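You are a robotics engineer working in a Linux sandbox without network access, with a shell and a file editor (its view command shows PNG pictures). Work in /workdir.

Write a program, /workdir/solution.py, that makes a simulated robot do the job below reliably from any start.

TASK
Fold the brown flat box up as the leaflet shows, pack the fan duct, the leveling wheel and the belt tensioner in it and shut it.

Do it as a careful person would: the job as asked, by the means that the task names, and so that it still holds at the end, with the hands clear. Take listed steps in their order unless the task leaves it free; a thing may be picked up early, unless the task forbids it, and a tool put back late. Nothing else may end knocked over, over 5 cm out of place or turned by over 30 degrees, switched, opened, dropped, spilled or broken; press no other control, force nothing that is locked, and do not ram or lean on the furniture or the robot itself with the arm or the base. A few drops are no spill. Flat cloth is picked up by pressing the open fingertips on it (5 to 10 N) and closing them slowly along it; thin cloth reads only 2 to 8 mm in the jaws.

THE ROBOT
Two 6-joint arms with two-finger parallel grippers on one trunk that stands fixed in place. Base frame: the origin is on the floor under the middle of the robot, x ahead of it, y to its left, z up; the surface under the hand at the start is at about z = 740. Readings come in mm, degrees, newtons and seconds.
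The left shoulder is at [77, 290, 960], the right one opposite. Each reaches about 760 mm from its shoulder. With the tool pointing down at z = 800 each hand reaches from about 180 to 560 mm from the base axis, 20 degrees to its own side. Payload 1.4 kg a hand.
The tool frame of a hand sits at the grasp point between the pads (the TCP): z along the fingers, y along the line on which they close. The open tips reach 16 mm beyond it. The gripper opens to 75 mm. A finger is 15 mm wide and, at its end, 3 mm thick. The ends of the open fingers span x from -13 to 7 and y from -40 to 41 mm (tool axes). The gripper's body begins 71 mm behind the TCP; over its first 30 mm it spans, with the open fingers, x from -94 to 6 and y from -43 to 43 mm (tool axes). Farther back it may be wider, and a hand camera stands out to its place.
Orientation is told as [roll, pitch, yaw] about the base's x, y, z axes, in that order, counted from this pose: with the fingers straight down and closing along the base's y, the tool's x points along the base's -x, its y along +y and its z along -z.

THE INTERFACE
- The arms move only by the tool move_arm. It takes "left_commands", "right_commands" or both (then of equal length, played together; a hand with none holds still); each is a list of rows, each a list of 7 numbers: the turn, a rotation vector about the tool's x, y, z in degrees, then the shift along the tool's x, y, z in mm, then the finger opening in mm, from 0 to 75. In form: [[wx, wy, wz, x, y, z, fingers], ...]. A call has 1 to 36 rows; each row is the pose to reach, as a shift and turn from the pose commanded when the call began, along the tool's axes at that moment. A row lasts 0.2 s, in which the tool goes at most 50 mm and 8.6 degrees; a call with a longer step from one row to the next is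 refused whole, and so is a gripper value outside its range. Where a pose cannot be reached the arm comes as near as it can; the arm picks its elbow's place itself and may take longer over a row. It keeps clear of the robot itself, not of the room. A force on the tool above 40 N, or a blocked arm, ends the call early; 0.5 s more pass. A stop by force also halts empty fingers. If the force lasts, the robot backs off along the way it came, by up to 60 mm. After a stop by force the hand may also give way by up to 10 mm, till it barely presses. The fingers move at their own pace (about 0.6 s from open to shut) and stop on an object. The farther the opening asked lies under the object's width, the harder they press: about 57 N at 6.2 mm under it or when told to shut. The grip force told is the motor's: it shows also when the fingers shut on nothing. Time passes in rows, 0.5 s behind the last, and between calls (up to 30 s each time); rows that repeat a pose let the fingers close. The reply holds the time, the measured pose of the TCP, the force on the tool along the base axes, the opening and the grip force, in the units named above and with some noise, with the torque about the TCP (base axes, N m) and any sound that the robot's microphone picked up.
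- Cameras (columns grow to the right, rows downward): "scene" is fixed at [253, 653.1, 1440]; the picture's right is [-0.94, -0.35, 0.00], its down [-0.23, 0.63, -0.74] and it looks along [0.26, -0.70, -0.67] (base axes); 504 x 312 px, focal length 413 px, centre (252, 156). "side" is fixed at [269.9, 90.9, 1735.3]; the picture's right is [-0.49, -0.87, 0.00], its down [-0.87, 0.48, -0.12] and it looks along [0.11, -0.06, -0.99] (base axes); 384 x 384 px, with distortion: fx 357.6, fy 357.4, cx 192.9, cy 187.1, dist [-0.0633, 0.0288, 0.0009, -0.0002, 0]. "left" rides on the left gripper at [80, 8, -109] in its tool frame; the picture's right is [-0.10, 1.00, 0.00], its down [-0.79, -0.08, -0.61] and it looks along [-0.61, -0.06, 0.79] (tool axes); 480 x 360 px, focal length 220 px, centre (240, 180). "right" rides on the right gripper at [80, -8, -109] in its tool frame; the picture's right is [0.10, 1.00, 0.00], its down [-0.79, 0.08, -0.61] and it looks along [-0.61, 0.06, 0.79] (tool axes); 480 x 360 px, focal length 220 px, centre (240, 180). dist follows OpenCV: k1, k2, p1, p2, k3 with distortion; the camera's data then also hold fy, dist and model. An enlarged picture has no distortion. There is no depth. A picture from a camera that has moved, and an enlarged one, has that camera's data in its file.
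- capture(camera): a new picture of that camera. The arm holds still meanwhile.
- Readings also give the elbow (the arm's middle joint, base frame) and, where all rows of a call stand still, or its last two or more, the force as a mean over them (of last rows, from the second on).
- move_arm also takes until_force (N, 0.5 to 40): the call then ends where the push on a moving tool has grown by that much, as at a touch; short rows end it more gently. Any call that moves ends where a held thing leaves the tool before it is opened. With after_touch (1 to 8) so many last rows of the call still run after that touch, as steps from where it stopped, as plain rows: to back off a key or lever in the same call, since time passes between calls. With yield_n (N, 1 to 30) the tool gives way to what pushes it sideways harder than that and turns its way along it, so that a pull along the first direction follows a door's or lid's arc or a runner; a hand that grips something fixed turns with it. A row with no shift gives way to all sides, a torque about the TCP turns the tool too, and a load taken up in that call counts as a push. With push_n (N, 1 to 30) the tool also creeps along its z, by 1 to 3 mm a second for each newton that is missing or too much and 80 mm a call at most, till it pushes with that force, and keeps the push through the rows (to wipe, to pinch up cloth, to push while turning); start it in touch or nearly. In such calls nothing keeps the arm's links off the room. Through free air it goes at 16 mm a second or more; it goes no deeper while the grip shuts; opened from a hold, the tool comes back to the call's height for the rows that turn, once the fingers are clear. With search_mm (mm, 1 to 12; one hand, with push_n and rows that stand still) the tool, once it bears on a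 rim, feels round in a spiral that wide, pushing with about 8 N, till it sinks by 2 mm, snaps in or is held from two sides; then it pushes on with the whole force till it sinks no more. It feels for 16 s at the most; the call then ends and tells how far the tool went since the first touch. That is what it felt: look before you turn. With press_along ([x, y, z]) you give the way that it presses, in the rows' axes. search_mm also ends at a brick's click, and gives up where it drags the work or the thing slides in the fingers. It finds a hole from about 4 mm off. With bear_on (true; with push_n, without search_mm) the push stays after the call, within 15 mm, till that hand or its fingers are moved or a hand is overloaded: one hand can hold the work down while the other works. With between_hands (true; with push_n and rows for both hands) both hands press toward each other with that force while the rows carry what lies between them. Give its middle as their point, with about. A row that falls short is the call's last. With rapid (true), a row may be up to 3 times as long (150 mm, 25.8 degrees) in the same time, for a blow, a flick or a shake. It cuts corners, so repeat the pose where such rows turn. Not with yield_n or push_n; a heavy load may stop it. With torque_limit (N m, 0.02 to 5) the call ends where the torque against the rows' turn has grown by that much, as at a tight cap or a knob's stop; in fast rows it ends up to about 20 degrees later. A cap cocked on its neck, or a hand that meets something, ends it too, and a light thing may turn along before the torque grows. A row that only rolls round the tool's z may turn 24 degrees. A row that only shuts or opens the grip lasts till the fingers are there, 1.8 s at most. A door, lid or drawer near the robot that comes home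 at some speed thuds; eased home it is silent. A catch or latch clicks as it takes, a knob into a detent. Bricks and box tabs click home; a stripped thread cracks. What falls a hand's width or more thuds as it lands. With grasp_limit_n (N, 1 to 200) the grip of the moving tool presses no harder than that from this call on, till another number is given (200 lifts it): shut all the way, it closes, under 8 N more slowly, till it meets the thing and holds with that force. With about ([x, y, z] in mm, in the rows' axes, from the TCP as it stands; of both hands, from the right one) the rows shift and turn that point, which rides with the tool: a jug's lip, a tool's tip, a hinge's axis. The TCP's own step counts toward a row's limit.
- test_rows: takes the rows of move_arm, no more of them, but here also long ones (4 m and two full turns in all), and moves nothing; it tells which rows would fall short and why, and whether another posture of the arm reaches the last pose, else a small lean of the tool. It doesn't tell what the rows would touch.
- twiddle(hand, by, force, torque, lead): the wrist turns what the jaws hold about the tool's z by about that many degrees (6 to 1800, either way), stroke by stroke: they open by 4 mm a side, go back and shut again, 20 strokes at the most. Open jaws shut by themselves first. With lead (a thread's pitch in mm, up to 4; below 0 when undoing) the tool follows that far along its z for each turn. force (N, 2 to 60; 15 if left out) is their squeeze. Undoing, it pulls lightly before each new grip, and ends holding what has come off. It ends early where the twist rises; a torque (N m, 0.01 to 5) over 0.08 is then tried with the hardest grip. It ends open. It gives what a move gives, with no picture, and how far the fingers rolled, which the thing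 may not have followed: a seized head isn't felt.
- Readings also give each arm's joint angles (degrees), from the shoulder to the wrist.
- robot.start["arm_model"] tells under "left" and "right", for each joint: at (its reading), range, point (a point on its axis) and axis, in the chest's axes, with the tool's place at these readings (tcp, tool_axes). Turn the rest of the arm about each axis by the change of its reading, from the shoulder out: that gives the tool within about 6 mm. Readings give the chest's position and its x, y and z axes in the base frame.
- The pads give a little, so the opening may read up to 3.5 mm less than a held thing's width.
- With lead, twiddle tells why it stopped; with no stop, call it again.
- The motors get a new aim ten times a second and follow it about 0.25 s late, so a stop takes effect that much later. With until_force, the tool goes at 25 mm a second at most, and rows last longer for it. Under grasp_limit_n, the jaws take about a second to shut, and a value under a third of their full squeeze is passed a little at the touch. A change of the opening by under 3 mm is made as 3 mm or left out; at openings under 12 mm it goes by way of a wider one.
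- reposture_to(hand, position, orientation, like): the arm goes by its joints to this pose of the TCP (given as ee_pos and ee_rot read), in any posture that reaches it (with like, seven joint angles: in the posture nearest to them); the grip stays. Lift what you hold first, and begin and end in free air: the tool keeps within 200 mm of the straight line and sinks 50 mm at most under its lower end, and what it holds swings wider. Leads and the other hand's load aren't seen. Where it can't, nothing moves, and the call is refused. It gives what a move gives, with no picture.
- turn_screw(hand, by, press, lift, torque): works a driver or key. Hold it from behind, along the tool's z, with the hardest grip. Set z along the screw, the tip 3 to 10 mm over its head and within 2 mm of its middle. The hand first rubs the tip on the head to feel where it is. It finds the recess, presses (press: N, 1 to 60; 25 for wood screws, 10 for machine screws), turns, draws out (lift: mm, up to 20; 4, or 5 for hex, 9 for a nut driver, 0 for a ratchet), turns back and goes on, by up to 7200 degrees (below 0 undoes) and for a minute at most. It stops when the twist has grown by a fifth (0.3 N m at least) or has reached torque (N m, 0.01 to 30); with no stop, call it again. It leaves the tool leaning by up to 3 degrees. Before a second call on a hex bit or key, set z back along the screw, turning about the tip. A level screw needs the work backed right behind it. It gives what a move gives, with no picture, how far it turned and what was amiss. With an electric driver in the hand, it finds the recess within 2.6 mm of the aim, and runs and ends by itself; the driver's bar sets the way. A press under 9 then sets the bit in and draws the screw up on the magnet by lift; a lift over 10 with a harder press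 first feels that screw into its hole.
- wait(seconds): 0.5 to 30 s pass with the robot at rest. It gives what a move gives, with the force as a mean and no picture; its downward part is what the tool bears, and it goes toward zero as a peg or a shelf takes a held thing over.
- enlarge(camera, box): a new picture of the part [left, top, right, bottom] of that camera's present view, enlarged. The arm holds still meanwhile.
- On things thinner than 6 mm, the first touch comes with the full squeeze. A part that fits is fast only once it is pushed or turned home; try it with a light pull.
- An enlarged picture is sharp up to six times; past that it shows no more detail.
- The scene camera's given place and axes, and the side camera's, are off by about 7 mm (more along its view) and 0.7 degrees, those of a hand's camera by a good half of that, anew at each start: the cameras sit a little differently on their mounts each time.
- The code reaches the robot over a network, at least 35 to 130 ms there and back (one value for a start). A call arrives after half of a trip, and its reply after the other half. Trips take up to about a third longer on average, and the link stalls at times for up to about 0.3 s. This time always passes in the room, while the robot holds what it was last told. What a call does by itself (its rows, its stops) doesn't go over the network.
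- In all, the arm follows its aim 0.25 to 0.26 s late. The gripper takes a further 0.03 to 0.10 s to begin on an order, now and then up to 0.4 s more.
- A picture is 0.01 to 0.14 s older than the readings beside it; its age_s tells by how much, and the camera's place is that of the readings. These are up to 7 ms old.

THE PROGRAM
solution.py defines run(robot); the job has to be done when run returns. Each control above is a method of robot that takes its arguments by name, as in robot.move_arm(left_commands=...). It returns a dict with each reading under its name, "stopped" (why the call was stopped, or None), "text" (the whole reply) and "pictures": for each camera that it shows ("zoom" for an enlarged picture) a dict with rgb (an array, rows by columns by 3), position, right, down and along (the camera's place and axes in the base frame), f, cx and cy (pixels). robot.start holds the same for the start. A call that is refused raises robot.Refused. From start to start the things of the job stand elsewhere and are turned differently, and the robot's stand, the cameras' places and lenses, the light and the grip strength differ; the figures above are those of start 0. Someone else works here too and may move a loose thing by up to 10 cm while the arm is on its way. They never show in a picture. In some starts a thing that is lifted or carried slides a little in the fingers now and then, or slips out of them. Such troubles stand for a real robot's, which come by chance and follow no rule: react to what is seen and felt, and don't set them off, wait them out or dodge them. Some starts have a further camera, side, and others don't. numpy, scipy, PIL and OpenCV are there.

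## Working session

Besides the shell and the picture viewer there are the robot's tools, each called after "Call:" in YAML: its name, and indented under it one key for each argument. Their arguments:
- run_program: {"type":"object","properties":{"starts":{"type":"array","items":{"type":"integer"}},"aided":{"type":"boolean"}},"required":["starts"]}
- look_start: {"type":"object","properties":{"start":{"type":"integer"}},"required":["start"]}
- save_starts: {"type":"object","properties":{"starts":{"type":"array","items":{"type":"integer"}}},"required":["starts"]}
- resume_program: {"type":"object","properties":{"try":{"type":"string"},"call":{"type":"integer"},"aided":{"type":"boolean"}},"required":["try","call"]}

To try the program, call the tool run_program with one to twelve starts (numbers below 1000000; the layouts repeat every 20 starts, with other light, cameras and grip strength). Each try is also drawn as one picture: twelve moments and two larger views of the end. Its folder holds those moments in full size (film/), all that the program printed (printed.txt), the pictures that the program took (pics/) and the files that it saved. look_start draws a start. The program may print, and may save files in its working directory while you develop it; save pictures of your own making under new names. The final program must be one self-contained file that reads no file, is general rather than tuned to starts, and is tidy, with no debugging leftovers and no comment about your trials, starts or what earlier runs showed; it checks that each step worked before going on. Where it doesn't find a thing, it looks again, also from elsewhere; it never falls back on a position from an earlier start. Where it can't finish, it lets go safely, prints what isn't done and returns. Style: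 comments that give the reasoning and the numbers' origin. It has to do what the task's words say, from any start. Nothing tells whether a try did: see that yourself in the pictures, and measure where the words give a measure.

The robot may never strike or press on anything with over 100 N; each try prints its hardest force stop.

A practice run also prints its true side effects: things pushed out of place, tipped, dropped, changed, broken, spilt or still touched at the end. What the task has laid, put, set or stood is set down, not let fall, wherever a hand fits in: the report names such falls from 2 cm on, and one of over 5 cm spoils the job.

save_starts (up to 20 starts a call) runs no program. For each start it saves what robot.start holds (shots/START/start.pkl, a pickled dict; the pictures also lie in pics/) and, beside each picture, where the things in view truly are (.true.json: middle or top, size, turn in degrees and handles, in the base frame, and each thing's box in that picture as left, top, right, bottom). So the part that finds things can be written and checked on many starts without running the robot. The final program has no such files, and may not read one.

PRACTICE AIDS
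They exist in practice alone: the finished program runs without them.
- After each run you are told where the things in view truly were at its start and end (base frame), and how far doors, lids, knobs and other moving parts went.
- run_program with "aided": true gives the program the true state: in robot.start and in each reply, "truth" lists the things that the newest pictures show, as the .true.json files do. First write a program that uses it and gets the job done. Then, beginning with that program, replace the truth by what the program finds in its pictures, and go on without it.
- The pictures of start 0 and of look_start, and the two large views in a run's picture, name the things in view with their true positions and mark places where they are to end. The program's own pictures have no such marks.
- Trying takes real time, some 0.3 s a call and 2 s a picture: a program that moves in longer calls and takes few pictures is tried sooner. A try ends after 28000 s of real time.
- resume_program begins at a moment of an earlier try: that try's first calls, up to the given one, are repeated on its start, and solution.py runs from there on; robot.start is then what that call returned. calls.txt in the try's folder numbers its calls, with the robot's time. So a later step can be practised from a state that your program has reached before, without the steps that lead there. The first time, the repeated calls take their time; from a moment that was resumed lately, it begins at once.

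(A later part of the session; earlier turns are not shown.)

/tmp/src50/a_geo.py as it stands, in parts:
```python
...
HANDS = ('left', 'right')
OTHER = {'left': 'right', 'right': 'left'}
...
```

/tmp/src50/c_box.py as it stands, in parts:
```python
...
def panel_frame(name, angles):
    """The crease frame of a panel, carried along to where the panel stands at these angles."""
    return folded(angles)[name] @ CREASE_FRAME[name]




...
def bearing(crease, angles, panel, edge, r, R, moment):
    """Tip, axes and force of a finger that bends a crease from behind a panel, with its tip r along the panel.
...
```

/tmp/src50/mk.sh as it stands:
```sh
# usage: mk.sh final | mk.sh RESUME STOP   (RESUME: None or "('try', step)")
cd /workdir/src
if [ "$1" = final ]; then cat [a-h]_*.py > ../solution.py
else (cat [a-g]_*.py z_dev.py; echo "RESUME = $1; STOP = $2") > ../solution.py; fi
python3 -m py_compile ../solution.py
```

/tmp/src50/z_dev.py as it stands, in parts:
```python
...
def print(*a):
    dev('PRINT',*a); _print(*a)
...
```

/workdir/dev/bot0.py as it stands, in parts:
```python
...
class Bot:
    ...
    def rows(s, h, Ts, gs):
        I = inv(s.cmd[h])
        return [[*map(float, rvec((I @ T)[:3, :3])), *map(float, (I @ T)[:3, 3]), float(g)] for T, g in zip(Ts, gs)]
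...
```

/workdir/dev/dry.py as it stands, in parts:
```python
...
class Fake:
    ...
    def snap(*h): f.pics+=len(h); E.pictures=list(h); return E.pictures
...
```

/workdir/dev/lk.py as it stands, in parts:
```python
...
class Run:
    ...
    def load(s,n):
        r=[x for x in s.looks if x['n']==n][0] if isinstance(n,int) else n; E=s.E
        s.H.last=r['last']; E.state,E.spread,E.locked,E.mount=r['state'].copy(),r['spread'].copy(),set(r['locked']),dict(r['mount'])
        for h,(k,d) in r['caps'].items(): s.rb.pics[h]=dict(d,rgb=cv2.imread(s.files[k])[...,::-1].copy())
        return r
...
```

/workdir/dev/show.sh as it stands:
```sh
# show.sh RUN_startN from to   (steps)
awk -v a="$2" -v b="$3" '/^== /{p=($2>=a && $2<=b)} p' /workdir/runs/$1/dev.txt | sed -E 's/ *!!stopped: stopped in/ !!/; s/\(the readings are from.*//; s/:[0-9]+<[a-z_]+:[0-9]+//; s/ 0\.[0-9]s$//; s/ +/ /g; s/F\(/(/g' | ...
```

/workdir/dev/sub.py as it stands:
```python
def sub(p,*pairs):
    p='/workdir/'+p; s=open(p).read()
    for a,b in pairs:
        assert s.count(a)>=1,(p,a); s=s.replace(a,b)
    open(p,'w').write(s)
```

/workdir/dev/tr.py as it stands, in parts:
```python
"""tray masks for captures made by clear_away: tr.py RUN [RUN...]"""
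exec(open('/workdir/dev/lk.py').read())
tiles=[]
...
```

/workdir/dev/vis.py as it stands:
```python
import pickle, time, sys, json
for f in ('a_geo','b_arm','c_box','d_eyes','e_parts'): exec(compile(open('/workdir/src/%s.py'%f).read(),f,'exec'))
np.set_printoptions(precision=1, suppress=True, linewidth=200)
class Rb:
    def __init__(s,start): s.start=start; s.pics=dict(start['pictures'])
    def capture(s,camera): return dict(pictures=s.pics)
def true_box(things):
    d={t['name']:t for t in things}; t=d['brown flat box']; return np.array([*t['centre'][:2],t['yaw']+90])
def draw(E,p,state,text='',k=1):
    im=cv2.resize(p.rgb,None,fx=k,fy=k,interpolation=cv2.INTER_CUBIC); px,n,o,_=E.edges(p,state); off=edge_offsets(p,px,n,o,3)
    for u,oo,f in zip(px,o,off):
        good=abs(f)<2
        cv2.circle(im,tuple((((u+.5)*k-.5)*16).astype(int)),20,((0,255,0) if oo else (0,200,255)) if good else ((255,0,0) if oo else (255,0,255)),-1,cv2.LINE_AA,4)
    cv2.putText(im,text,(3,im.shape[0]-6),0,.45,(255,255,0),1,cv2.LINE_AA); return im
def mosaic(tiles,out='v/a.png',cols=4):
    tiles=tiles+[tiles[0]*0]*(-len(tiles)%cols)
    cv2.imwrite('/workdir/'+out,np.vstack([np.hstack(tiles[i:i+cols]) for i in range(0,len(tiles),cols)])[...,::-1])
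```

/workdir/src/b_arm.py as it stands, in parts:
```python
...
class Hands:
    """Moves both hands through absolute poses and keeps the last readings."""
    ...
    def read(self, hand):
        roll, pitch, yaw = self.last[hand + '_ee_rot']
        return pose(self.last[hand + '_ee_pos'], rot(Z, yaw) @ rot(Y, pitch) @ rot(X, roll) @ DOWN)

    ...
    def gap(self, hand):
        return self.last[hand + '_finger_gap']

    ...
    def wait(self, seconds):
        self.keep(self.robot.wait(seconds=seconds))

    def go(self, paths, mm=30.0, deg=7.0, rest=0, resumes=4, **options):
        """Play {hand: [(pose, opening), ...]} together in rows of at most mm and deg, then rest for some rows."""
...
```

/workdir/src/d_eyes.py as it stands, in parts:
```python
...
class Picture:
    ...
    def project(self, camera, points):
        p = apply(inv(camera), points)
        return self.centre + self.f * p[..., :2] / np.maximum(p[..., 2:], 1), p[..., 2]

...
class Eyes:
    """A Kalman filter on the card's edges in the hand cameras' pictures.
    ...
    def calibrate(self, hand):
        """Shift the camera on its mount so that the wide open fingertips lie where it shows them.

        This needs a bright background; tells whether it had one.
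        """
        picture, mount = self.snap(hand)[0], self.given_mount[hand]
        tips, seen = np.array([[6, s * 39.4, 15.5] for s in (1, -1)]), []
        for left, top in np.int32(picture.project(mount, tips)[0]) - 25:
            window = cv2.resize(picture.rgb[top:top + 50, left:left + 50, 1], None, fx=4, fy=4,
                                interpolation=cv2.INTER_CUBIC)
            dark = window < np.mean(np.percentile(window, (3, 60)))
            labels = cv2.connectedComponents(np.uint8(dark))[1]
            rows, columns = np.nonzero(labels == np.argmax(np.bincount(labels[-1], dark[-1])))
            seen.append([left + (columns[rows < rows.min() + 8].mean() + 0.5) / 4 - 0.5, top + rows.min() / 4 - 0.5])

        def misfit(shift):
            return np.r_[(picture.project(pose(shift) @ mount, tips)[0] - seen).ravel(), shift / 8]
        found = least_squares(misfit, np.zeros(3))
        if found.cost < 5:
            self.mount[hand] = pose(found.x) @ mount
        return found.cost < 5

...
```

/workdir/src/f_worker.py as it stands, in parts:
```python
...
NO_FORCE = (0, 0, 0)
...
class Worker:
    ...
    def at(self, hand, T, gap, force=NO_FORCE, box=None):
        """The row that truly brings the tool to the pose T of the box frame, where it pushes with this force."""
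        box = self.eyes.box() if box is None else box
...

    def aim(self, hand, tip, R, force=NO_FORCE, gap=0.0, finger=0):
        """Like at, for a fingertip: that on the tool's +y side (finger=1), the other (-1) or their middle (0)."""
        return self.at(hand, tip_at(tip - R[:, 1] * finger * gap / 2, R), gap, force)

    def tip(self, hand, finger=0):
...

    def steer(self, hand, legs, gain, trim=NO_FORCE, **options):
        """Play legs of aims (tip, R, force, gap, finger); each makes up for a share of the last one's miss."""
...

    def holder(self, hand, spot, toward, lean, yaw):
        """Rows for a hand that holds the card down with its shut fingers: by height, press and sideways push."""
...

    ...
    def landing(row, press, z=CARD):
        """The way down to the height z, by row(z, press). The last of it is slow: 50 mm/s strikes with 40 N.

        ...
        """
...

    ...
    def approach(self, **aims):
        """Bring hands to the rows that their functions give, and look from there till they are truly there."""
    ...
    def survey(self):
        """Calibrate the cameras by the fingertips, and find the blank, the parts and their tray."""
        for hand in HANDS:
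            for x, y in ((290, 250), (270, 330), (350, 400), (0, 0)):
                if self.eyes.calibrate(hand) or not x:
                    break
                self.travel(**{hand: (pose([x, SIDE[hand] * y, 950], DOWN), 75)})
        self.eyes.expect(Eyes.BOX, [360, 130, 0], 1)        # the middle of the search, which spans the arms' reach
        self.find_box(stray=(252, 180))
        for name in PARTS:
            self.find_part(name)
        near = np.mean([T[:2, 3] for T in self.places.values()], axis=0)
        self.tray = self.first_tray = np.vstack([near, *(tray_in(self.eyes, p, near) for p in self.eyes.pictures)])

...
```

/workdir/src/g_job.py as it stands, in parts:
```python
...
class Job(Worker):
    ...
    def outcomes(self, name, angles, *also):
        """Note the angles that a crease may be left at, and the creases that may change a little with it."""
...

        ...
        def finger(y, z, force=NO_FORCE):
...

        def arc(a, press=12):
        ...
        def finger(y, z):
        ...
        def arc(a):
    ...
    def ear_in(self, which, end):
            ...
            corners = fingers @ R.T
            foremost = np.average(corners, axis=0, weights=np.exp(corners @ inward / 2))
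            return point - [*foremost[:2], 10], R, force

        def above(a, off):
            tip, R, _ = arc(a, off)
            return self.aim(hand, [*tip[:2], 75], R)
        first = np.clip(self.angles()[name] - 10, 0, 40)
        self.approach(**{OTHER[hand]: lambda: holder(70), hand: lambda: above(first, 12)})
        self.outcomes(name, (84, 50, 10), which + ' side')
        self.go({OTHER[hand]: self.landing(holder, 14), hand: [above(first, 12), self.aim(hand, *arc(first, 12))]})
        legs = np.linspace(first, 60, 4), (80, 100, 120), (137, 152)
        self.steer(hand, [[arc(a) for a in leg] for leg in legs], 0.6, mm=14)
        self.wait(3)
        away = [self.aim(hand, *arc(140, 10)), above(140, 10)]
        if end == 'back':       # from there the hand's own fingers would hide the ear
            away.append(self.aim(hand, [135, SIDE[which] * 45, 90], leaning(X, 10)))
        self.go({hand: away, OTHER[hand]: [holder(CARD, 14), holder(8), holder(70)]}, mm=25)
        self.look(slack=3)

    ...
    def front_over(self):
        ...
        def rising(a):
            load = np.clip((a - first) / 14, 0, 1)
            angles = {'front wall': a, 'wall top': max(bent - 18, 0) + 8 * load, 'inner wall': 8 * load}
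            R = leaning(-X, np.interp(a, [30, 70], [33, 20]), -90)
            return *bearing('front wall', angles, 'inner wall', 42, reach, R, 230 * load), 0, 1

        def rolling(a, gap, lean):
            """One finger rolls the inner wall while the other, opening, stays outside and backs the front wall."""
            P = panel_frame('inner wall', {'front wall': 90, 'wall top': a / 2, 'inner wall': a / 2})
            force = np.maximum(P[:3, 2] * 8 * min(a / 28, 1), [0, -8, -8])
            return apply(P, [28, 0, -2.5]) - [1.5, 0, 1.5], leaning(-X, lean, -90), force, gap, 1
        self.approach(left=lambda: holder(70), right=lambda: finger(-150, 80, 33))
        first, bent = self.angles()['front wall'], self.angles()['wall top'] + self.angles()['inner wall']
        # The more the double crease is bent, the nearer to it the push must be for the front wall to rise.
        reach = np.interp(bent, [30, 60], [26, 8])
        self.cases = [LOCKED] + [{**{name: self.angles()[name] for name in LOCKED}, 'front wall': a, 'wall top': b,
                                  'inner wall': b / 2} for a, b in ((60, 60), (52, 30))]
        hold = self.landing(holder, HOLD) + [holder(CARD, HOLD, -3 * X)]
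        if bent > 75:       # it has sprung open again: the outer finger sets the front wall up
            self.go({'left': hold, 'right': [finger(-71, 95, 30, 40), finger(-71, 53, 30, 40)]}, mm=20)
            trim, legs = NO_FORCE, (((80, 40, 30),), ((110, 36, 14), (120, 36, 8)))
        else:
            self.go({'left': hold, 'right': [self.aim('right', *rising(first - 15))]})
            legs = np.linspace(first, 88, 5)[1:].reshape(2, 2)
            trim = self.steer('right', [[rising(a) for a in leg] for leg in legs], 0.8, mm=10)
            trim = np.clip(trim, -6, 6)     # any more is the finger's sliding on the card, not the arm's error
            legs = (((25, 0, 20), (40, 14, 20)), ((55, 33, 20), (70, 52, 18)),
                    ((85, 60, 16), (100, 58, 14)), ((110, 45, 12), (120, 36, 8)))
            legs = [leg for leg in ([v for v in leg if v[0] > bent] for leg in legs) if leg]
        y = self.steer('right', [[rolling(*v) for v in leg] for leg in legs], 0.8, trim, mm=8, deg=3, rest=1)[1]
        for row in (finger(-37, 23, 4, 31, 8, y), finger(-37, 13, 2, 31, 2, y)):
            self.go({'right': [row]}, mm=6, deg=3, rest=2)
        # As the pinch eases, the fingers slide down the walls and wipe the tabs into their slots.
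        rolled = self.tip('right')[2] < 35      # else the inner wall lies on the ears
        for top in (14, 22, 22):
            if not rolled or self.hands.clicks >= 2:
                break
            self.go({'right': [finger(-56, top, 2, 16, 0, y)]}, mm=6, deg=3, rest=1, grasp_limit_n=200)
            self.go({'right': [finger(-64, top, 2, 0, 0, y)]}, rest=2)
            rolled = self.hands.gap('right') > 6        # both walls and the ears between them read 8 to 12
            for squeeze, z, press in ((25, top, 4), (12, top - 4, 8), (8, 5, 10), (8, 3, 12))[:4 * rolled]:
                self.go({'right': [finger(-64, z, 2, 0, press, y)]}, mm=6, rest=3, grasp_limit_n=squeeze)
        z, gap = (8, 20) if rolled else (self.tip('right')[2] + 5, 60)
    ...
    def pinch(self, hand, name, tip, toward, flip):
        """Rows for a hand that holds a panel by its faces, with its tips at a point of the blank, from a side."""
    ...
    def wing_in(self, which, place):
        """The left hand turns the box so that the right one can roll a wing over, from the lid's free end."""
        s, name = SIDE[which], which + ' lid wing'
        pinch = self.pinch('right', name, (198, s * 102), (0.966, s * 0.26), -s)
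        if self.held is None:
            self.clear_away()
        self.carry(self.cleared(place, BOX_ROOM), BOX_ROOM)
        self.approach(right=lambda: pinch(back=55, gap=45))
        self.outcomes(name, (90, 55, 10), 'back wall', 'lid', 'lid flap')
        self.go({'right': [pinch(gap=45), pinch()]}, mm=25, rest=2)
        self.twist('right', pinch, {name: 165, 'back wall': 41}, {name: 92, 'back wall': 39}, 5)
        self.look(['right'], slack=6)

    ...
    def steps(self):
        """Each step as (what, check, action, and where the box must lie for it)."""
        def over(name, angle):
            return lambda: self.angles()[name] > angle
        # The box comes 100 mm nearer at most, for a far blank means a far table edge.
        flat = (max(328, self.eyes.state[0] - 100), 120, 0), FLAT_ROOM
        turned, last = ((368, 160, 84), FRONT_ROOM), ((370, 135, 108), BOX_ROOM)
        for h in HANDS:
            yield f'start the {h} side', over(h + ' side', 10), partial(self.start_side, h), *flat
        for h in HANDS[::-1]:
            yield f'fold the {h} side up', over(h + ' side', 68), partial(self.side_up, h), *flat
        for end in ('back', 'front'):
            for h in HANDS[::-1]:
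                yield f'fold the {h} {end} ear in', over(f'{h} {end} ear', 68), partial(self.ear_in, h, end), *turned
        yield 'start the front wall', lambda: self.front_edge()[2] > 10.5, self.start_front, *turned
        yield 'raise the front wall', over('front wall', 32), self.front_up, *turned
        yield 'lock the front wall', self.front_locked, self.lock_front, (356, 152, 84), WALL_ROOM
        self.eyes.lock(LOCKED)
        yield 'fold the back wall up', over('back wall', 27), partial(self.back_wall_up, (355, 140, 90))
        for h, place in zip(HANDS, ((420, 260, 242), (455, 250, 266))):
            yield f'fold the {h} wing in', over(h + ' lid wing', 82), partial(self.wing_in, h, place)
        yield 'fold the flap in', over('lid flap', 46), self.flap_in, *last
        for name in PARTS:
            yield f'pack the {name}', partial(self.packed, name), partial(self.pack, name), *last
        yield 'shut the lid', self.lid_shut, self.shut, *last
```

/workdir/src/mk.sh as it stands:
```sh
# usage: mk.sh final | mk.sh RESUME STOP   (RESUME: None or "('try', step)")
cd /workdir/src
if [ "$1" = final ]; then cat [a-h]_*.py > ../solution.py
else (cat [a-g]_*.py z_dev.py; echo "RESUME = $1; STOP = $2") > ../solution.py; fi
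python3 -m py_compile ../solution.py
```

```bash
cd /workdir; for s in 2 1 7 9 16 18; do echo "-- $s: $(grep -m1 mount runs/056_start$s/dev.txt)"; sh dev/show.sh 056_start$s 0 8 200 | grep -E "start_side:|side_up:|ear_in:|start_front:" | grep -oE "[LR]\([-0-9 ]+\) g[0-9]+ \([-0-9]+ [-0-9]+ (1[0-9]|2[0-9]|[4-9])\)" | awk '{printf "%s%s,%s,%s ", $1,"",$3,$7} END{print ""}' | sed -E 's/\(-?[0-9]+,/:/g; s/\)//g'; done; for s in 2 9 16 18; do sh dev/show.sh 056_start$s 10 10 150 | grep -E "steer|front_over" | sed -n 2,8p; echo; done
```

```text
-- 2: mount {'left': array([-1.3,  0.1,  3.5]), 'right': array([-1. ,  1. ,  0.4])} tray 253
L:2,23 R:7,5 L:2,20 R:9,4 R:160,9 L:2,22 L:6,7 R:1,26 L:7,6 R:2,24 R:2,24 L:2,22 L:2,22 R:24,10 L:1,24 R:1,26 L:19,8 R:1,25 R:-1,27 R:1,15 R:1,15 R:1,16 R:1,15 L:3,15 L:3,14 L:3,14 L:3,13 L:1,24 R:6,4 L:2,24 R:8,4 L:2,23 
-- 1: mount {'left': array([-2.2, -0.7, -4.7]), 'right': array([ 4.7, -0.9, -0.6])} tray 1102
L:1,22 R:7,5 L:1,21 R:170,11 L:1,21 L:6,5 R:2,26 R:2,25 R:2,25 L:-1,21 L:-1,20 R:22,10 L:-1,21 R:1,26 L:19,10 R:1,25 R:-1,26 R:1,18 R:1,15 R:1,15 R:1,16 L:2,13 L:2,13 L:2,15 L:2,14 L:2,13 L:2,12 L:-0,21 R:7,5 L:0,21 R:9,4 L:0,21 
-- 7: mount {'left': array([0.5, 1.1, 4.5]), 'right': array([-5.3, -3.6,  9. ])} tray 554
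L:1,22 R:15,9 L:1,22 R:17,8 R:166,5 L:1,20 L:6,5 R:7,27 L:7,6 R:9,28 R:9,27 L:-0,21 R:10,4 L:-0,21 R:23,15 L:-0,20 R:9,27 L:19,8 R:9,27 R:7,27 R:11,17 R:11,17 R:10,18 R:10,18 L:2,14 L:2,13 L:2,12 L:2,13 L:1,22 R:16,10 L:1,21 R:17,7 L:1,22 
-- 9: mount {'left': array([-0.6,  2.6,  7.8]), 'right': array([-4.1,  0.2, -2.5])} tray 765
L:1,24 R:6,5 L:1,22 L:1,22 L:6,5 R:0,24 L:7,7 R:1,24 R:1,23 L:0,23 L:0,23 R:22,10 L:0,24 R:-1,24 L:20,11 R:-1,24 R:-2,26 R:-0,15 R:-0,15 R:-0,15 R:-0,15 L:3,14 L:3,13 L:3,17 L:3,14 L:2,24 R:6,4 L:2,22 R:8,4 L:2,22 
-- 16: mount {'left': array([-3.7,  3.1,  2.4]), 'right': array([2.8, 3. , 0. ])} tray 851
L:2,22 R:5,4 L:2,22 R:159,5 L:2,22 L:6,7 R:-3,23 L:7,6 R:-1,24 R:-1,23 L:1,22 L:1,22 R:22,9 L:1,24 R:-2,24 L:19,10 R:-2,24 R:-4,25 R:-1,15 R:-1,15 R:-2,15 R:-2,15 L:3,15 L:3,14 L:3,14 L:3,13 L:1,23 R:6,5 L:2,23 R:7,5 L:2,23 
-- 18: mount {'left': array([-0.9, -0.3, -3.1]), 'right': array([ 1.2,  5.7, -9.7])} tray 667
L:2,22 R:6,5 L:2,22 R:8,4 R:153,6 L:2,24 L:6,5 R:-2,25 L:7,6 R:0,25 R:0,24 L:2,21 L:2,23 R:23,8 L:2,23 R:-3,23 L:18,6 R:-3,24 R:-4,27 R:-1,16 R:-0,15 R:-1,16 R:-1,15 L:3,14 L:3,15 L:3,14 L:3,14 L:2,23 R:7,5 L:2,22 L:2,22 
149 256 steer R(-78 -1 84) g0 (-3 1 -1) | WT 23 FW 72 LFE 84
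150 258 steer R(-61 -1 78) g0 (-3 1 1) | WT 28 FW 84 RFE 88 LFE 88
151 260 steer R(-43 0 70) g14 (-5 2 3) | IW 7 WT 44 FW 94 RFE 106 LFE 106
152 262 steer R(-56 -2 54) g52 (5 -3 4) | WT 56 IW 12 LS 79 RFE 109 LFE 109 RS 79
153 263 steer R(-65 -1 33) g58 (1 2 5) | WT 94 FW 84 IW 15 RFE 98 LFE 89 LS 90 RS 92
154 265 steer R(-55 -1 38) g37 (2 -0 8) | WT 91 IW 21
155 267 front_over R(-51 0 13) g31 (-2 2 4) | IW 52 FW 88 WT 96 RFE 90 RS 90

144 248 steer R(-74 -2 84) g0 (-3 4 -1) | WT 22 FW 76 LFE 85
145 249 steer R(-61 -1 78) g0 (-3 1 -0) | WT 25 FW 85 RFE 88 LFE 88
146 251 steer R(-43 0 69) g14 (-5 3 3) | IW 8 WT 42 FW 94 RFE 106 LFE 106
147 253 steer R(-56 -3 55) g52 (-1 1 6) | WT 51 IW 12 LS 78 RS 78
148 255 steer R(-66 -2 31) g58 (1 0 6) | WT 94 FW 84 IW 15 RFE 96 LFE 92 LS 91 RS 91
149 256 steer R(-57 -1 34) g36 (-1 1 7) | WT 92 IW 24 RFE 93 LFE 90
150 258 front_over R(-54 3 9) g30 (-2 1 5) | IW 52 FW 88 WT 97 RFE 90

161 279 steer R(-75 -2 83) g0 (-1 -0 0) | WT 21 FW 76 LFE 85
162 280 steer R(-61 -1 79) g0 (-8 5 0) | WT 23 FW 85 RFE 88 LFE 88
163 282 steer R(-43 0 69) g14 (-4 1 3) | IW 8 WT 40 FW 95 RFE 108 LFE 108
164 284 steer R(-57 -2 55) g52 (1 -1 6) | WT 48 IW 12 RFE 112 LFE 112 RS 75
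165 286 steer R(-66 -0 31) g58 (-1 4 7) | WT 94 FW 84 RFE 99 LFE 89 LS 90 RS 92
166 288 steer R(-56 1 37) g37 (-0 1 8) | IW 14
167 290 front_over R(-55 1 34) g32 (-4 1 12) | WT 81 IW 42 RFE 96 LS 88

155 274 steer R(-74 -2 84) g0 (-4 3 -0) | WT 25 FW 76 LFE 84
156 276 steer R(-60 -1 79) g0 (-5 3 2) | WT 32 FW 84 RFE 88 LFE 88
157 278 steer R(-43 -1 69) g14 (-2 0 2) | IW 5 WT 46 FW 95 LS 74 RFE 109 LFE 109 RS 74
158 280 steer R(-58 -2 51) g53 (2 -1 5) | WT 67 IW 10 FW 88 RFE 104 LFE 104 LS 81 RS 81
159 282 steer R(-68 -1 35) g58 (1 -2 6) | WT 92 IW 17 FW 78 RFE 92 LFE 92 LS 90 RS 90
160 283 steer R(-59 0 38) g37 (-1 0 8) | WT 85 IW 31
161 286 front_over R(-55 4 6) g32 (-3 1 4) | IW 50 FW 89 WT 97 LFE 90 RFE 90
```

```bash
cd /workdir; cat > dev/cal.py <<'E'
"""calibration windows: cal.py RUN..."""
exec(open('/workdir/dev/lk.py').read())
tiles=[]
for name in sys.argv[1:]:
    R=Run(name); log={x['n']:x for x in R.L['log']}; mount=R.looks[-1]['mount']
    for h in HANDS:
        ks=[k for k in sorted(R.files) if 'calibrate' in log[k]['who'] and log[k]['kw']['camera']==h]
        k=ks[-1]; rgb=cv2.imread(R.files[k])[...,::-1].copy(); d=json.load(open(R.files[k][:-3]+'json')); d['rgb']=rgb
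        R.H.last=log[k]['last']; R.rb.pics[h]=d; p=R.E.snap(h)[0]
        tips=np.array([[6, s * 39.4, 15.5] for s in (1, -1)]); g=p.project(R.E.given_mount[h],tips)[0]; c=p.project(mount[h],tips)[0]
        print(name,h,len(ks),'f',d['f'],d['cx'],d['cy'],'given',(R.E.given_mount[h][:3,3]),'shift',(mount[h][:3,3]-R.E.given_mount[h][:3,3]),'px',(c-g).ravel(),'gap',R.H.gap(h))
        row=[]
        for gg,cc in zip(g,c):
            l,t=np.int32(gg)-25; w=cv2.resize(rgb[t:t+50,l:l+50],None,fx=4,fy=4,interpolation=cv2.INTER_CUBIC)
            for q,col in ((gg,(255,0,0)),(cc,(0,255,0))): cv2.circle(w,tuple(int(v) for v in (q-[l,t]+.5)*4),2,col,-1)
            row.append(w)
        im=np.hstack(row[::-1]); cv2.putText(im,name[4:]+h[0],(3,15),0,.5,(255,255,0),1); tiles.append(im)
mosaic(tiles,cols=4)
E
python3 dev/cal.py 056_start7 056_start18 056_start9 056_start1 056_start2 056_start16
```

```text
056_start7 left 1 f 219.6 240.0 180.0 given [  79.9    8.6 -109.4] shift [-3.7  0.1  2.9] px [ 1.2 -2.9 -2.6 -2.4] gap 75.0
056_start7 right 3 f 219.6 240.0 180.0 given [  79.6   -7.6 -110. ] shift [-3.1 -5.   9.3] px [12.3  4.3  4.7  3.8] gap 75.0
056_start18 left 1 f 219.6 240.0 180.0 given [  80.1    8.3 -109.4] shift [ 2.2 -0.7 -2.3] px [0.1 1.2 2.5 0.9] gap 75.0
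056_start18 right 1 f 219.6 240.0 180.0 given [  80.5   -7.9 -108.8] shift [  1.5   1.1 -11.1] px [-5.4 -6.8  2.1 -6.3] gap 75.0
056_start9 left 1 f 219.6 240.0 180.0 given [  80.4    7.6 -109.5] shift [-6.8 -1.3  4.6] px [ 4.5 -6.1 -2.3 -5.4] gap 75.1
056_start9 right 1 f 219.6 240.0 180.0 given [  80.3   -7.9 -109.8] shift [ 1.  -4.2 -2.1] px [5.  0.1 7.2 0.3] gap 75.1
056_start1 left 1 f 219.6 240.0 180.0 given [  79.9    8.  -108.9] shift [ 3.6 -1.9 -3.3] px [1.5 2.  5.2 1.7] gap 74.9
056_start1 right 1 f 219.6 240.0 180.0 given [  79.9   -7.7 -109.9] shift [1.6 4.6 0. ] px [-7.2  1.4 -7.   1.5] gap 74.9
056_start2 left 2 f 219.6 240.0 180.0 given [  79.8    8.2 -109.5] shift [-2.1 -1.5  2.7] px [ 3.5 -0.9  0.5 -0.7] gap 74.9
056_start2 right 1 f 219.6 240.0 180.0 given [  80.1   -7.8 -109.8] shift [-1.2 -0.9 -0.3] px [ 1.7 -1.6  1.4 -1.7] gap 74.9
056_start16 left 1 f 219.6 240.0 180.0 given [  79.9    7.9 -109.5] shift [-3.6 -4.1  0. ] px [ 6.9 -5.5  4.6 -5.1] gap 74.9
056_start16 right 3 f 219.6 240.0 180.0 given [  80.1   -7.7 -109.8] shift [-2.1  3.  -1.8] px [-4.1 -4.5 -4.3 -4.6] gap 74.9
```

View /workdir/v/a.png

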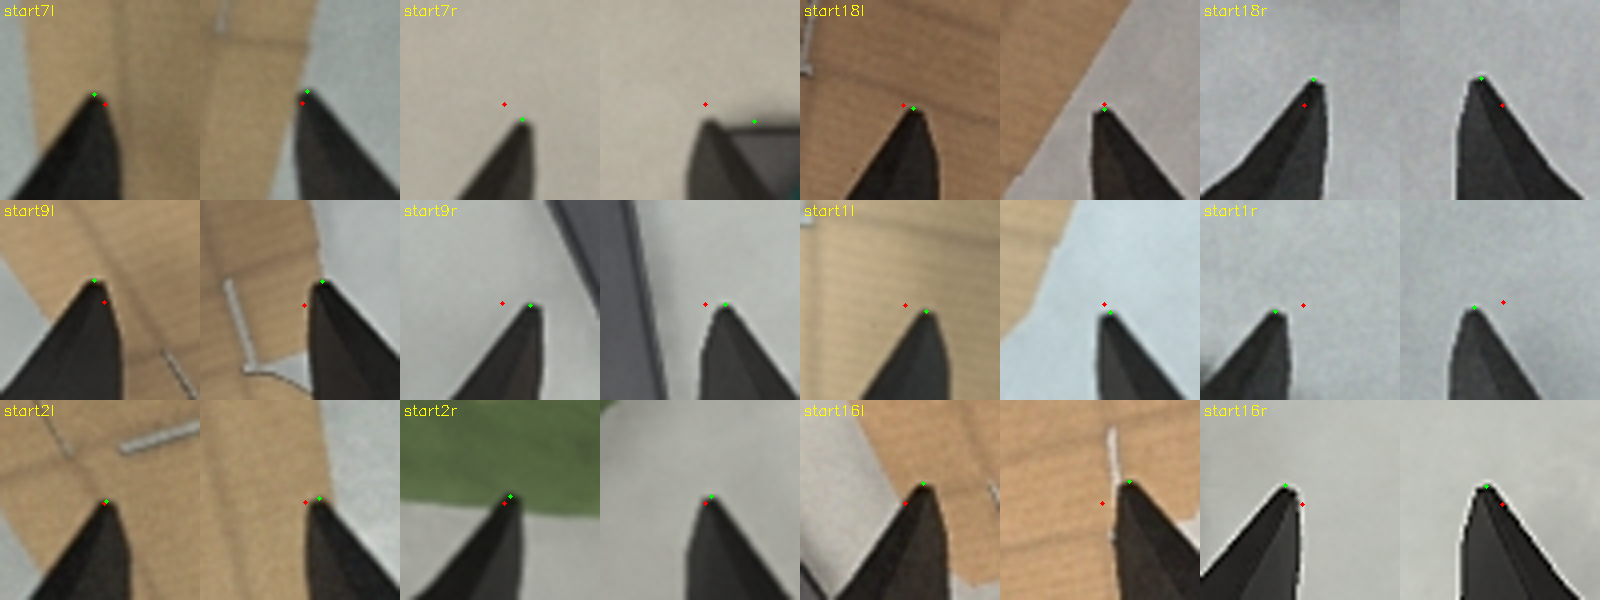

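```bash
cd /workdir; cat > /tmp/e2.py <<'E'
exec(open('dev/sub.py').read())
sub('src/d_eyes.py',
('''            seen.append([left + (columns[rows < rows.min() + 8].mean() + 0.5) / 4 - 0.5, top + rows.min() / 4 - 0.5])
''','''            if np.ptp(columns[rows < rows.min() + 20]) > 44:        # 5 pixels from its end a finger is 8 wide
                return False
            seen.append([left + (columns[rows < rows.min() + 8].mean() + 0.5) / 4 - 0.5, top + rows.min() / 4 - 0.5])
'''))
sub('src/g_job.py',
('''        self.approach(**{OTHER[hand]: lambda: holder(70), hand: lambda: above(first, 12)})
        self.outcomes(name, (84, 50, 10), which + ' side')
        self.go({OTHER[hand]: self.landing(holder, 14), hand: [above(first, 12), self.aim(hand, *arc(first, 12))]})
        legs = np.linspace(first, 60, 4), (80, 100, 120), (137, 152)
        self.steer(hand, [[arc(a) for a in leg] for leg in legs], 0.6, mm=14)
        self.wait(3)
        away = [self.aim(hand, *arc(140, 10)), above(140, 10)]
''','''        # A front ear is to rest at about 72 degrees: then it presses on the front wall, clear of the inner wall.
        peak = (148 if end == 'back' else 134) + 10 * (first > 30)
        self.approach(**{OTHER[hand]: lambda: holder(70), hand: lambda: above(first, 23)})
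        self.outcomes(name, (0.55 * peak, 45, 5), which + ' side')
        self.go({OTHER[hand]: self.landing(holder, 14), hand: [above(first, 23), self.aim(hand, *arc(first, 13))]})
        legs = np.linspace(first, 60, 4), (80, 95, peak - 28), (peak - 14, peak)
        self.steer(hand, [[arc(a) for a in leg] for leg in legs], 0.6, mm=14)
        self.wait(3)
        away = [self.aim(hand, *arc(peak - 12, 10)), above(peak - 12, 10)]
'''),
("over(f'{h} {end} ear', 68)","over(f'{h} {end} ear', least)"),
("for end in ('back', 'front'):","for end, least in (('back', 68), ('front', 61)):"),
('''            return *bearing('front wall', angles, 'inner wall', 42, reach, R, 230 * load), 0, 1

        def rolling(a, gap, lean):
            """One finger rolls the inner wall while the other, opening, stays outside and backs the front wall."""
            P = panel_frame('inner wall', {'front wall': 90, 'wall top': a / 2, 'inner wall': a / 2})
            force = np.maximum(P[:3, 2] * 8 * min(a / 28, 1), [0, -8, -8])
''','''            return *bearing('front wall', angles, 'inner wall', 42, reach, R, 230 * load), 20 + 38 * load, 1

        def rolling(wall, a, gap, lean):
            """The inner finger rolls the inner wall by a degrees, while the outer one stays behind the front wall."""
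            P = panel_frame('inner wall', {'front wall': wall, 'wall top': a / 2, 'inner wall': a / 2})
            force = np.maximum(P[:3, 2] * np.interp(a, [45, 100], [4.5, 8]), [0, -8, -8])
'''),
("            trim, legs = NO_FORCE, (((80, 40, 30),), ((110, 36, 14), (120, 36, 8)))\n",
 "            trim, legs = NO_FORCE, [[rolling(88, 80, 40, 30)]]\n"),
("np.linspace(first, 88, 5)[1:].reshape(2, 2)","np.linspace(first, 86, 5)[1:].reshape(2, 2)"),
('''            legs = (((25, 0, 20), (40, 14, 20)), ((55, 33, 20), (70, 52, 18)),
                    ((85, 60, 16), (100, 58, 14)), ((110, 45, 12), (120, 36, 8)))
            legs = [leg for leg in ([v for v in leg if v[0] > bent] for leg in legs) if leg]
        y = self.steer('right', [[rolling(*v) for v in leg] for leg in legs], 0.8, trim, mm=8, deg=3, rest=1)[1]
        for row in (finger(-37, 23, 4, 31, 8, y), finger(-37, 13, 2, 31, 2, y)):
            self.go({'right': [row]}, mm=6, deg=3, rest=2)
        # As the pinch eases, the fingers slide down the walls and wipe the tabs into their slots.
        rolled = self.tip('right')[2] < 35      # else the inner wall lies on the ears
''','''            legs = [[rolling(85, max(a, bent), 58, 20) for a in leg] for leg in ((36, 50), (65, 80))]
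        trim = self.steer('right', legs, 0.7, trim, mm=8, deg=3, rest=1)
        # The inner wall drags the ears along and may land on them; they slip back when the front wall is rocked.
        for wall in (84, 76, 72):
            legs = [rolling(wall, 186 - wall, 58, 15)], [rolling(88, 110, 45, 12), rolling(90, 120, 36, 8)]
            y = self.steer('right', legs, 0.8, trim, mm=8, deg=3, rest=1)[1]
            for row in (finger(-37, 23, 4, 31, 8, y), finger(-37, 13, 2, 31, 2, y)):
                self.go({'right': [row]}, mm=6, deg=3, rest=2)
            rolled = self.tip('right')[2] < 28
            if rolled:
                break
        # As the pinch eases, the fingers slide down the walls and wipe the tabs into their slots.
'''))
E
python3 /tmp/e2.py; cat > /tmp/c.py <<'E'
exec(open('/workdir/dev/lk.py').read())
import os
for d in sorted(glob.glob('/workdir/runs/05[3-6]_start*')):
    name=os.path.basename(d)
    try: R=Run(name)
    except Exception as e: continue
    log={x['n']:x for x in R.L['log']}; o=''
    for k in sorted(R.files):
        if 'calibrate' not in log[k]['who']: continue
        h=log[k]['kw']['camera']; dd=json.load(open(R.files[k][:-3]+'json')); dd['rgb']=cv2.imread(R.files[k])[...,::-1].copy()
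        R.H.last=log[k]['last']; R.rb.pics[h]=dd; o+=' %s%d'%(h[0],R.E.calibrate(h))
    print(name,o)
n=0
for s in range(20):
    st=pickle.load(open('/workdir/shots/%d/start.pkl'%s,'rb')); rb=Rb(st); E=Eyes(rb,Hands(rb)); print(''.join(str(int(E.calibrate(h))) for h in HANDS),end=' ')
E
python3 /tmp/c.py; echo; for s in 2 9 16 18; do sh dev/show.sh 056_start$s 18 18 170 | grep -E "LOOK|END" | tail -2; done; sh dev/show.sh 056_start2 12 13 170
```

```text
053_start0  l1 r1
053_start12  l1 r1
053_start13  l1 r0 r1
053_start2  l0 l1 r1
054_start2  l0 l1 r1
055_start11  l0 r0 r1
055_start12  l1 r1
055_start13  l1 r0 r1
055_start2  l0 l1 r1
056_start1  l1 r1
056_start16  l1 r0 r0 r1
056_start18  l1 r1
056_start2  l0 l1 r1
056_start7  l1 r0 r0 r0
056_start9  l1 r1
11 11 01 00 00 10 11 10 11 11 11 00 11 10 00 10 10 11 11 11 
295 LOOK lr [sc 300 n 305 sh 0.99 su 3] at(366 146 105) err(1 -6 0) WT 84/94 IW 94/85 BW 88/87 LID 91/96 LF 86/84 LBE 83/89
END {'IW': 85, 'WT': 94, 'FW': 89, 'RFE': 90, 'LFE': 90, 'RS': 92, 'LS': 90, 'BW': 87, 'RBE': 89, 'LBE': 89, 'LW': 95, 'RW': 90, 'LID': 96, 'LF': 84}
286 LOOK lr [sc 372 n 378 sh 0.98 su 2] at(373 137 107) err(-0 -1 0) WT 84/94 IW 94/85 BW 88/87 LID 91/96 LF 86/84
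END {'LFE': 90, 'FW': 89, 'WT': 94, 'LS': 90, 'IW': 85, 'RFE': 90, 'LBE': 89, 'BW': 87, 'RS': 91, 'RBE': 89, 'LW': 95, 'RW': 90, 'LID': 96, 'LF': 84}
298 LOOK lr [sc 327 n 331 sh 0.99 su 3] at(372 136 109) err(-0 -1 -0) WT 84/90 IW 94/89 BW 88/87 LID 91/96 LF 86/84
END {'FW': 89, 'WT': 90, 'LS': 90, 'LFE': 90, 'IW': 89, 'BW': 87, 'RS': 90, 'RFE': 90, 'LBE': 89, 'RBE': 89, 'LID': 96, 'LW': 91, 'RW': 90, 'LF': 84}
287 LOOK lr [sc 346 n 351 sh 0.98 su 3] at(372 146 108) err(-1 -3 -0) WT 84/94 IW 94/85 BW 88/87 LID 90/96 LF 86/84
END {'FW': 89, 'WT': 94, 'LS': 90, 'IW': 85, 'LFE': 90, 'RS': 91, 'BW': 87, 'RFE': 90, 'LBE': 89, 'RBE': 89, 'RW': 90, 'LID': 96, 'LW': 92, 'LF': 84}
== 12 fold the left wing in (call 185)
187 328 travel L(-17 -82 70) g38 (3 6 0) 
188 LOOK l [sc 128 n 123 sh 0.95 su 1] at(360 148 89) err(4 -1 1)
189 330 take L(-16 -83 17) g2 (1 2 0) | box(361 145 88 0)
190 337 slide L(172 2 21) g2 (0 -2 2) | box(426 263 -120 4)
191 341 travel R(214 116 114) g44 (-0 -0 1) | box(426 263 -119 4)
192 LOOK r [sc 137 n 176 sh 0.83 su 9] at(422 261 241) err(3 -3 0)
193 342 travel R(219 117 108) g44 (-0 -0 0) 
194 LOOK r [sc 194 n 228 sh 0.84 su 5] at(420 257 241) err(8 -3 0)
195 344 wing_in:1408 R(175 102 77) g2 (2 -1 0) | LW 0 BW 36
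196 351 twist R(165 55 93) g2 (-1 1 2) | box(429 264 -118 4) LF -13 LW 163 BW 38
197 357 twist L(-26 -79 20) g2 (-1 -0 1) R(165 55 93) g2 (0 0 1) 
198 361 twist R(192 75 147) g28 (-3 0 -1) | box(428 263 -119 4) LF -1 LW 96
199 LOOK r [sc 194 n 235 sh 0.78 su 5] at(429 264 242) err(-2 0 1) BW 33/36 LID 0/0 LF 1/-1 LW 89/96
== 13 fold the right wing in (call 199)
200 363 slide L(14 -55 20) g2 (0 -1 -0) | box(454 253 -95 3)
201 367 travel R(217 -115 110) g45 (-0 -1 3) 
202 LOOK r [sc 74 n 120 sh 0.68 su 4] [sc 173 n 191 sh 0.89 su 11] at(462 256 270) err(-4 8 5)
203 368 travel R(215 -117 110) g45 (-0 -1 -1) 
204 LOOK r [sc 105 n 128 sh 0.79 su 6] at(461 257 269) err(-5 6 4)
205 371 wing_in:1408 R(172 -100 81) g2 (2 -0 2) 
206 378 twist R(160 -52 106) g6 (7 -8 4) | box(468 261 -91 4) RW 131 LF -11 LID -6 WT 87 BW 46
207 383 twist L(-23 -68 26) g3 (-3 5 5) R(159 -50 105) g7 (6 -9 4) | box(471 262 -91 4) IW 94 WT 85
208 387 twist R(186 -77 151) g28 (-1 1 -1) | box(463 261 -94 4) LF -1 RW 77 BW 39 LID 0
209 LOOK r [sc 140 n 175 sh 0.88 su 8] at(467 260 267) err(1 4 1) BW 30/39 LID 7/0 LF -2/-1 RW 82/77
PRINT fold the right wing in: not yet
210 389 slide L(-17 -84 19) g2 (-1 2 1) | box(463 259 -94 3)
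211 391 travel R(193 -83 138) g45 (-3 5 -1) | box(462 259 -94 3)
212 LOOK r [sc 195 n 248 sh 0.77 su 2] at(462 262 268) err(-3 -1 2) BW 30/39 LID 7/0
213 393 wing_in:1408 R(161 -81 97) g2 (2 -1 0) | box(461 259 -94 3) RW 79
214 398 twist R(153 -57 102) g2 (9 -13 2) | box(462 259 -94 3) RW 152 LF -14 BW 48
215 404 twist L(-16 -77 20) g2 (-1 2 2) R(153 -57 103) g2 (2 -4 2) | box(463 259 -95 3)
216 408 twist R(170 -76 161) g28 (-4 4 1) | box(462 260 -94 3) RW 90 LF -1 BW 38
217 LOOK r [sc 148 n 165 sh 0.87 su 3] at(466 259 267) err(1 4 1) BW 31/38 LID 5/-0 LF -3/-1 RW 89/90
```

```bash
cd /workdir; cat > /tmp/e3.py <<'E'
exec(open('dev/sub.py').read())
sub('src/g_job.py',
('''        self.approach(right=lambda: pinch(back=55, gap=45))
        self.outcomes(name, (90, 55, 10)''','''        self.go({'left': [self.at('left', self.held, 0, -6 * Z)]}, rest=1)        # so the box lies flat
        self.approach(right=lambda: pinch(back=55, gap=45))
        self.outcomes(name, (90, 55, 10)'''))
E
python3 /tmp/e3.py; sh src/mk.sh None None; python3 dev/dry.py 1 8 10 2>&1 | tail -30 | cut -c1-200
```

```text
## 1 t 464 calls 161 pics 90 (370, 135, 108) [15, 24, 15]
  fold the right back ear in: [slide:171] l slab 22;
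  fold the right front ear in: [above:107] r clamp 1/6;
  fold the left front ear in: [ear_in:115] r slab 16;
  shut the lid: [shut:476] apart 33;
## 8 t 462 calls 161 pics 90 (370, 135, 108) [15, 24, 24]
  fold the right front ear in: [above:107] r clamp 1/6;
  fold the left front ear in: [ear_in:115] r slab 16;
  shut the lid: [shut:476] apart 33;
## 10 t 459 calls 161 pics 90 (370, 135, 108) [15, 24, 15]
  fold the right front ear in: [above:107] r clamp 1/6;
  fold the left front ear in: [ear_in:115] r slab 16;
  shut the lid: [shut:476] apart 33;
```

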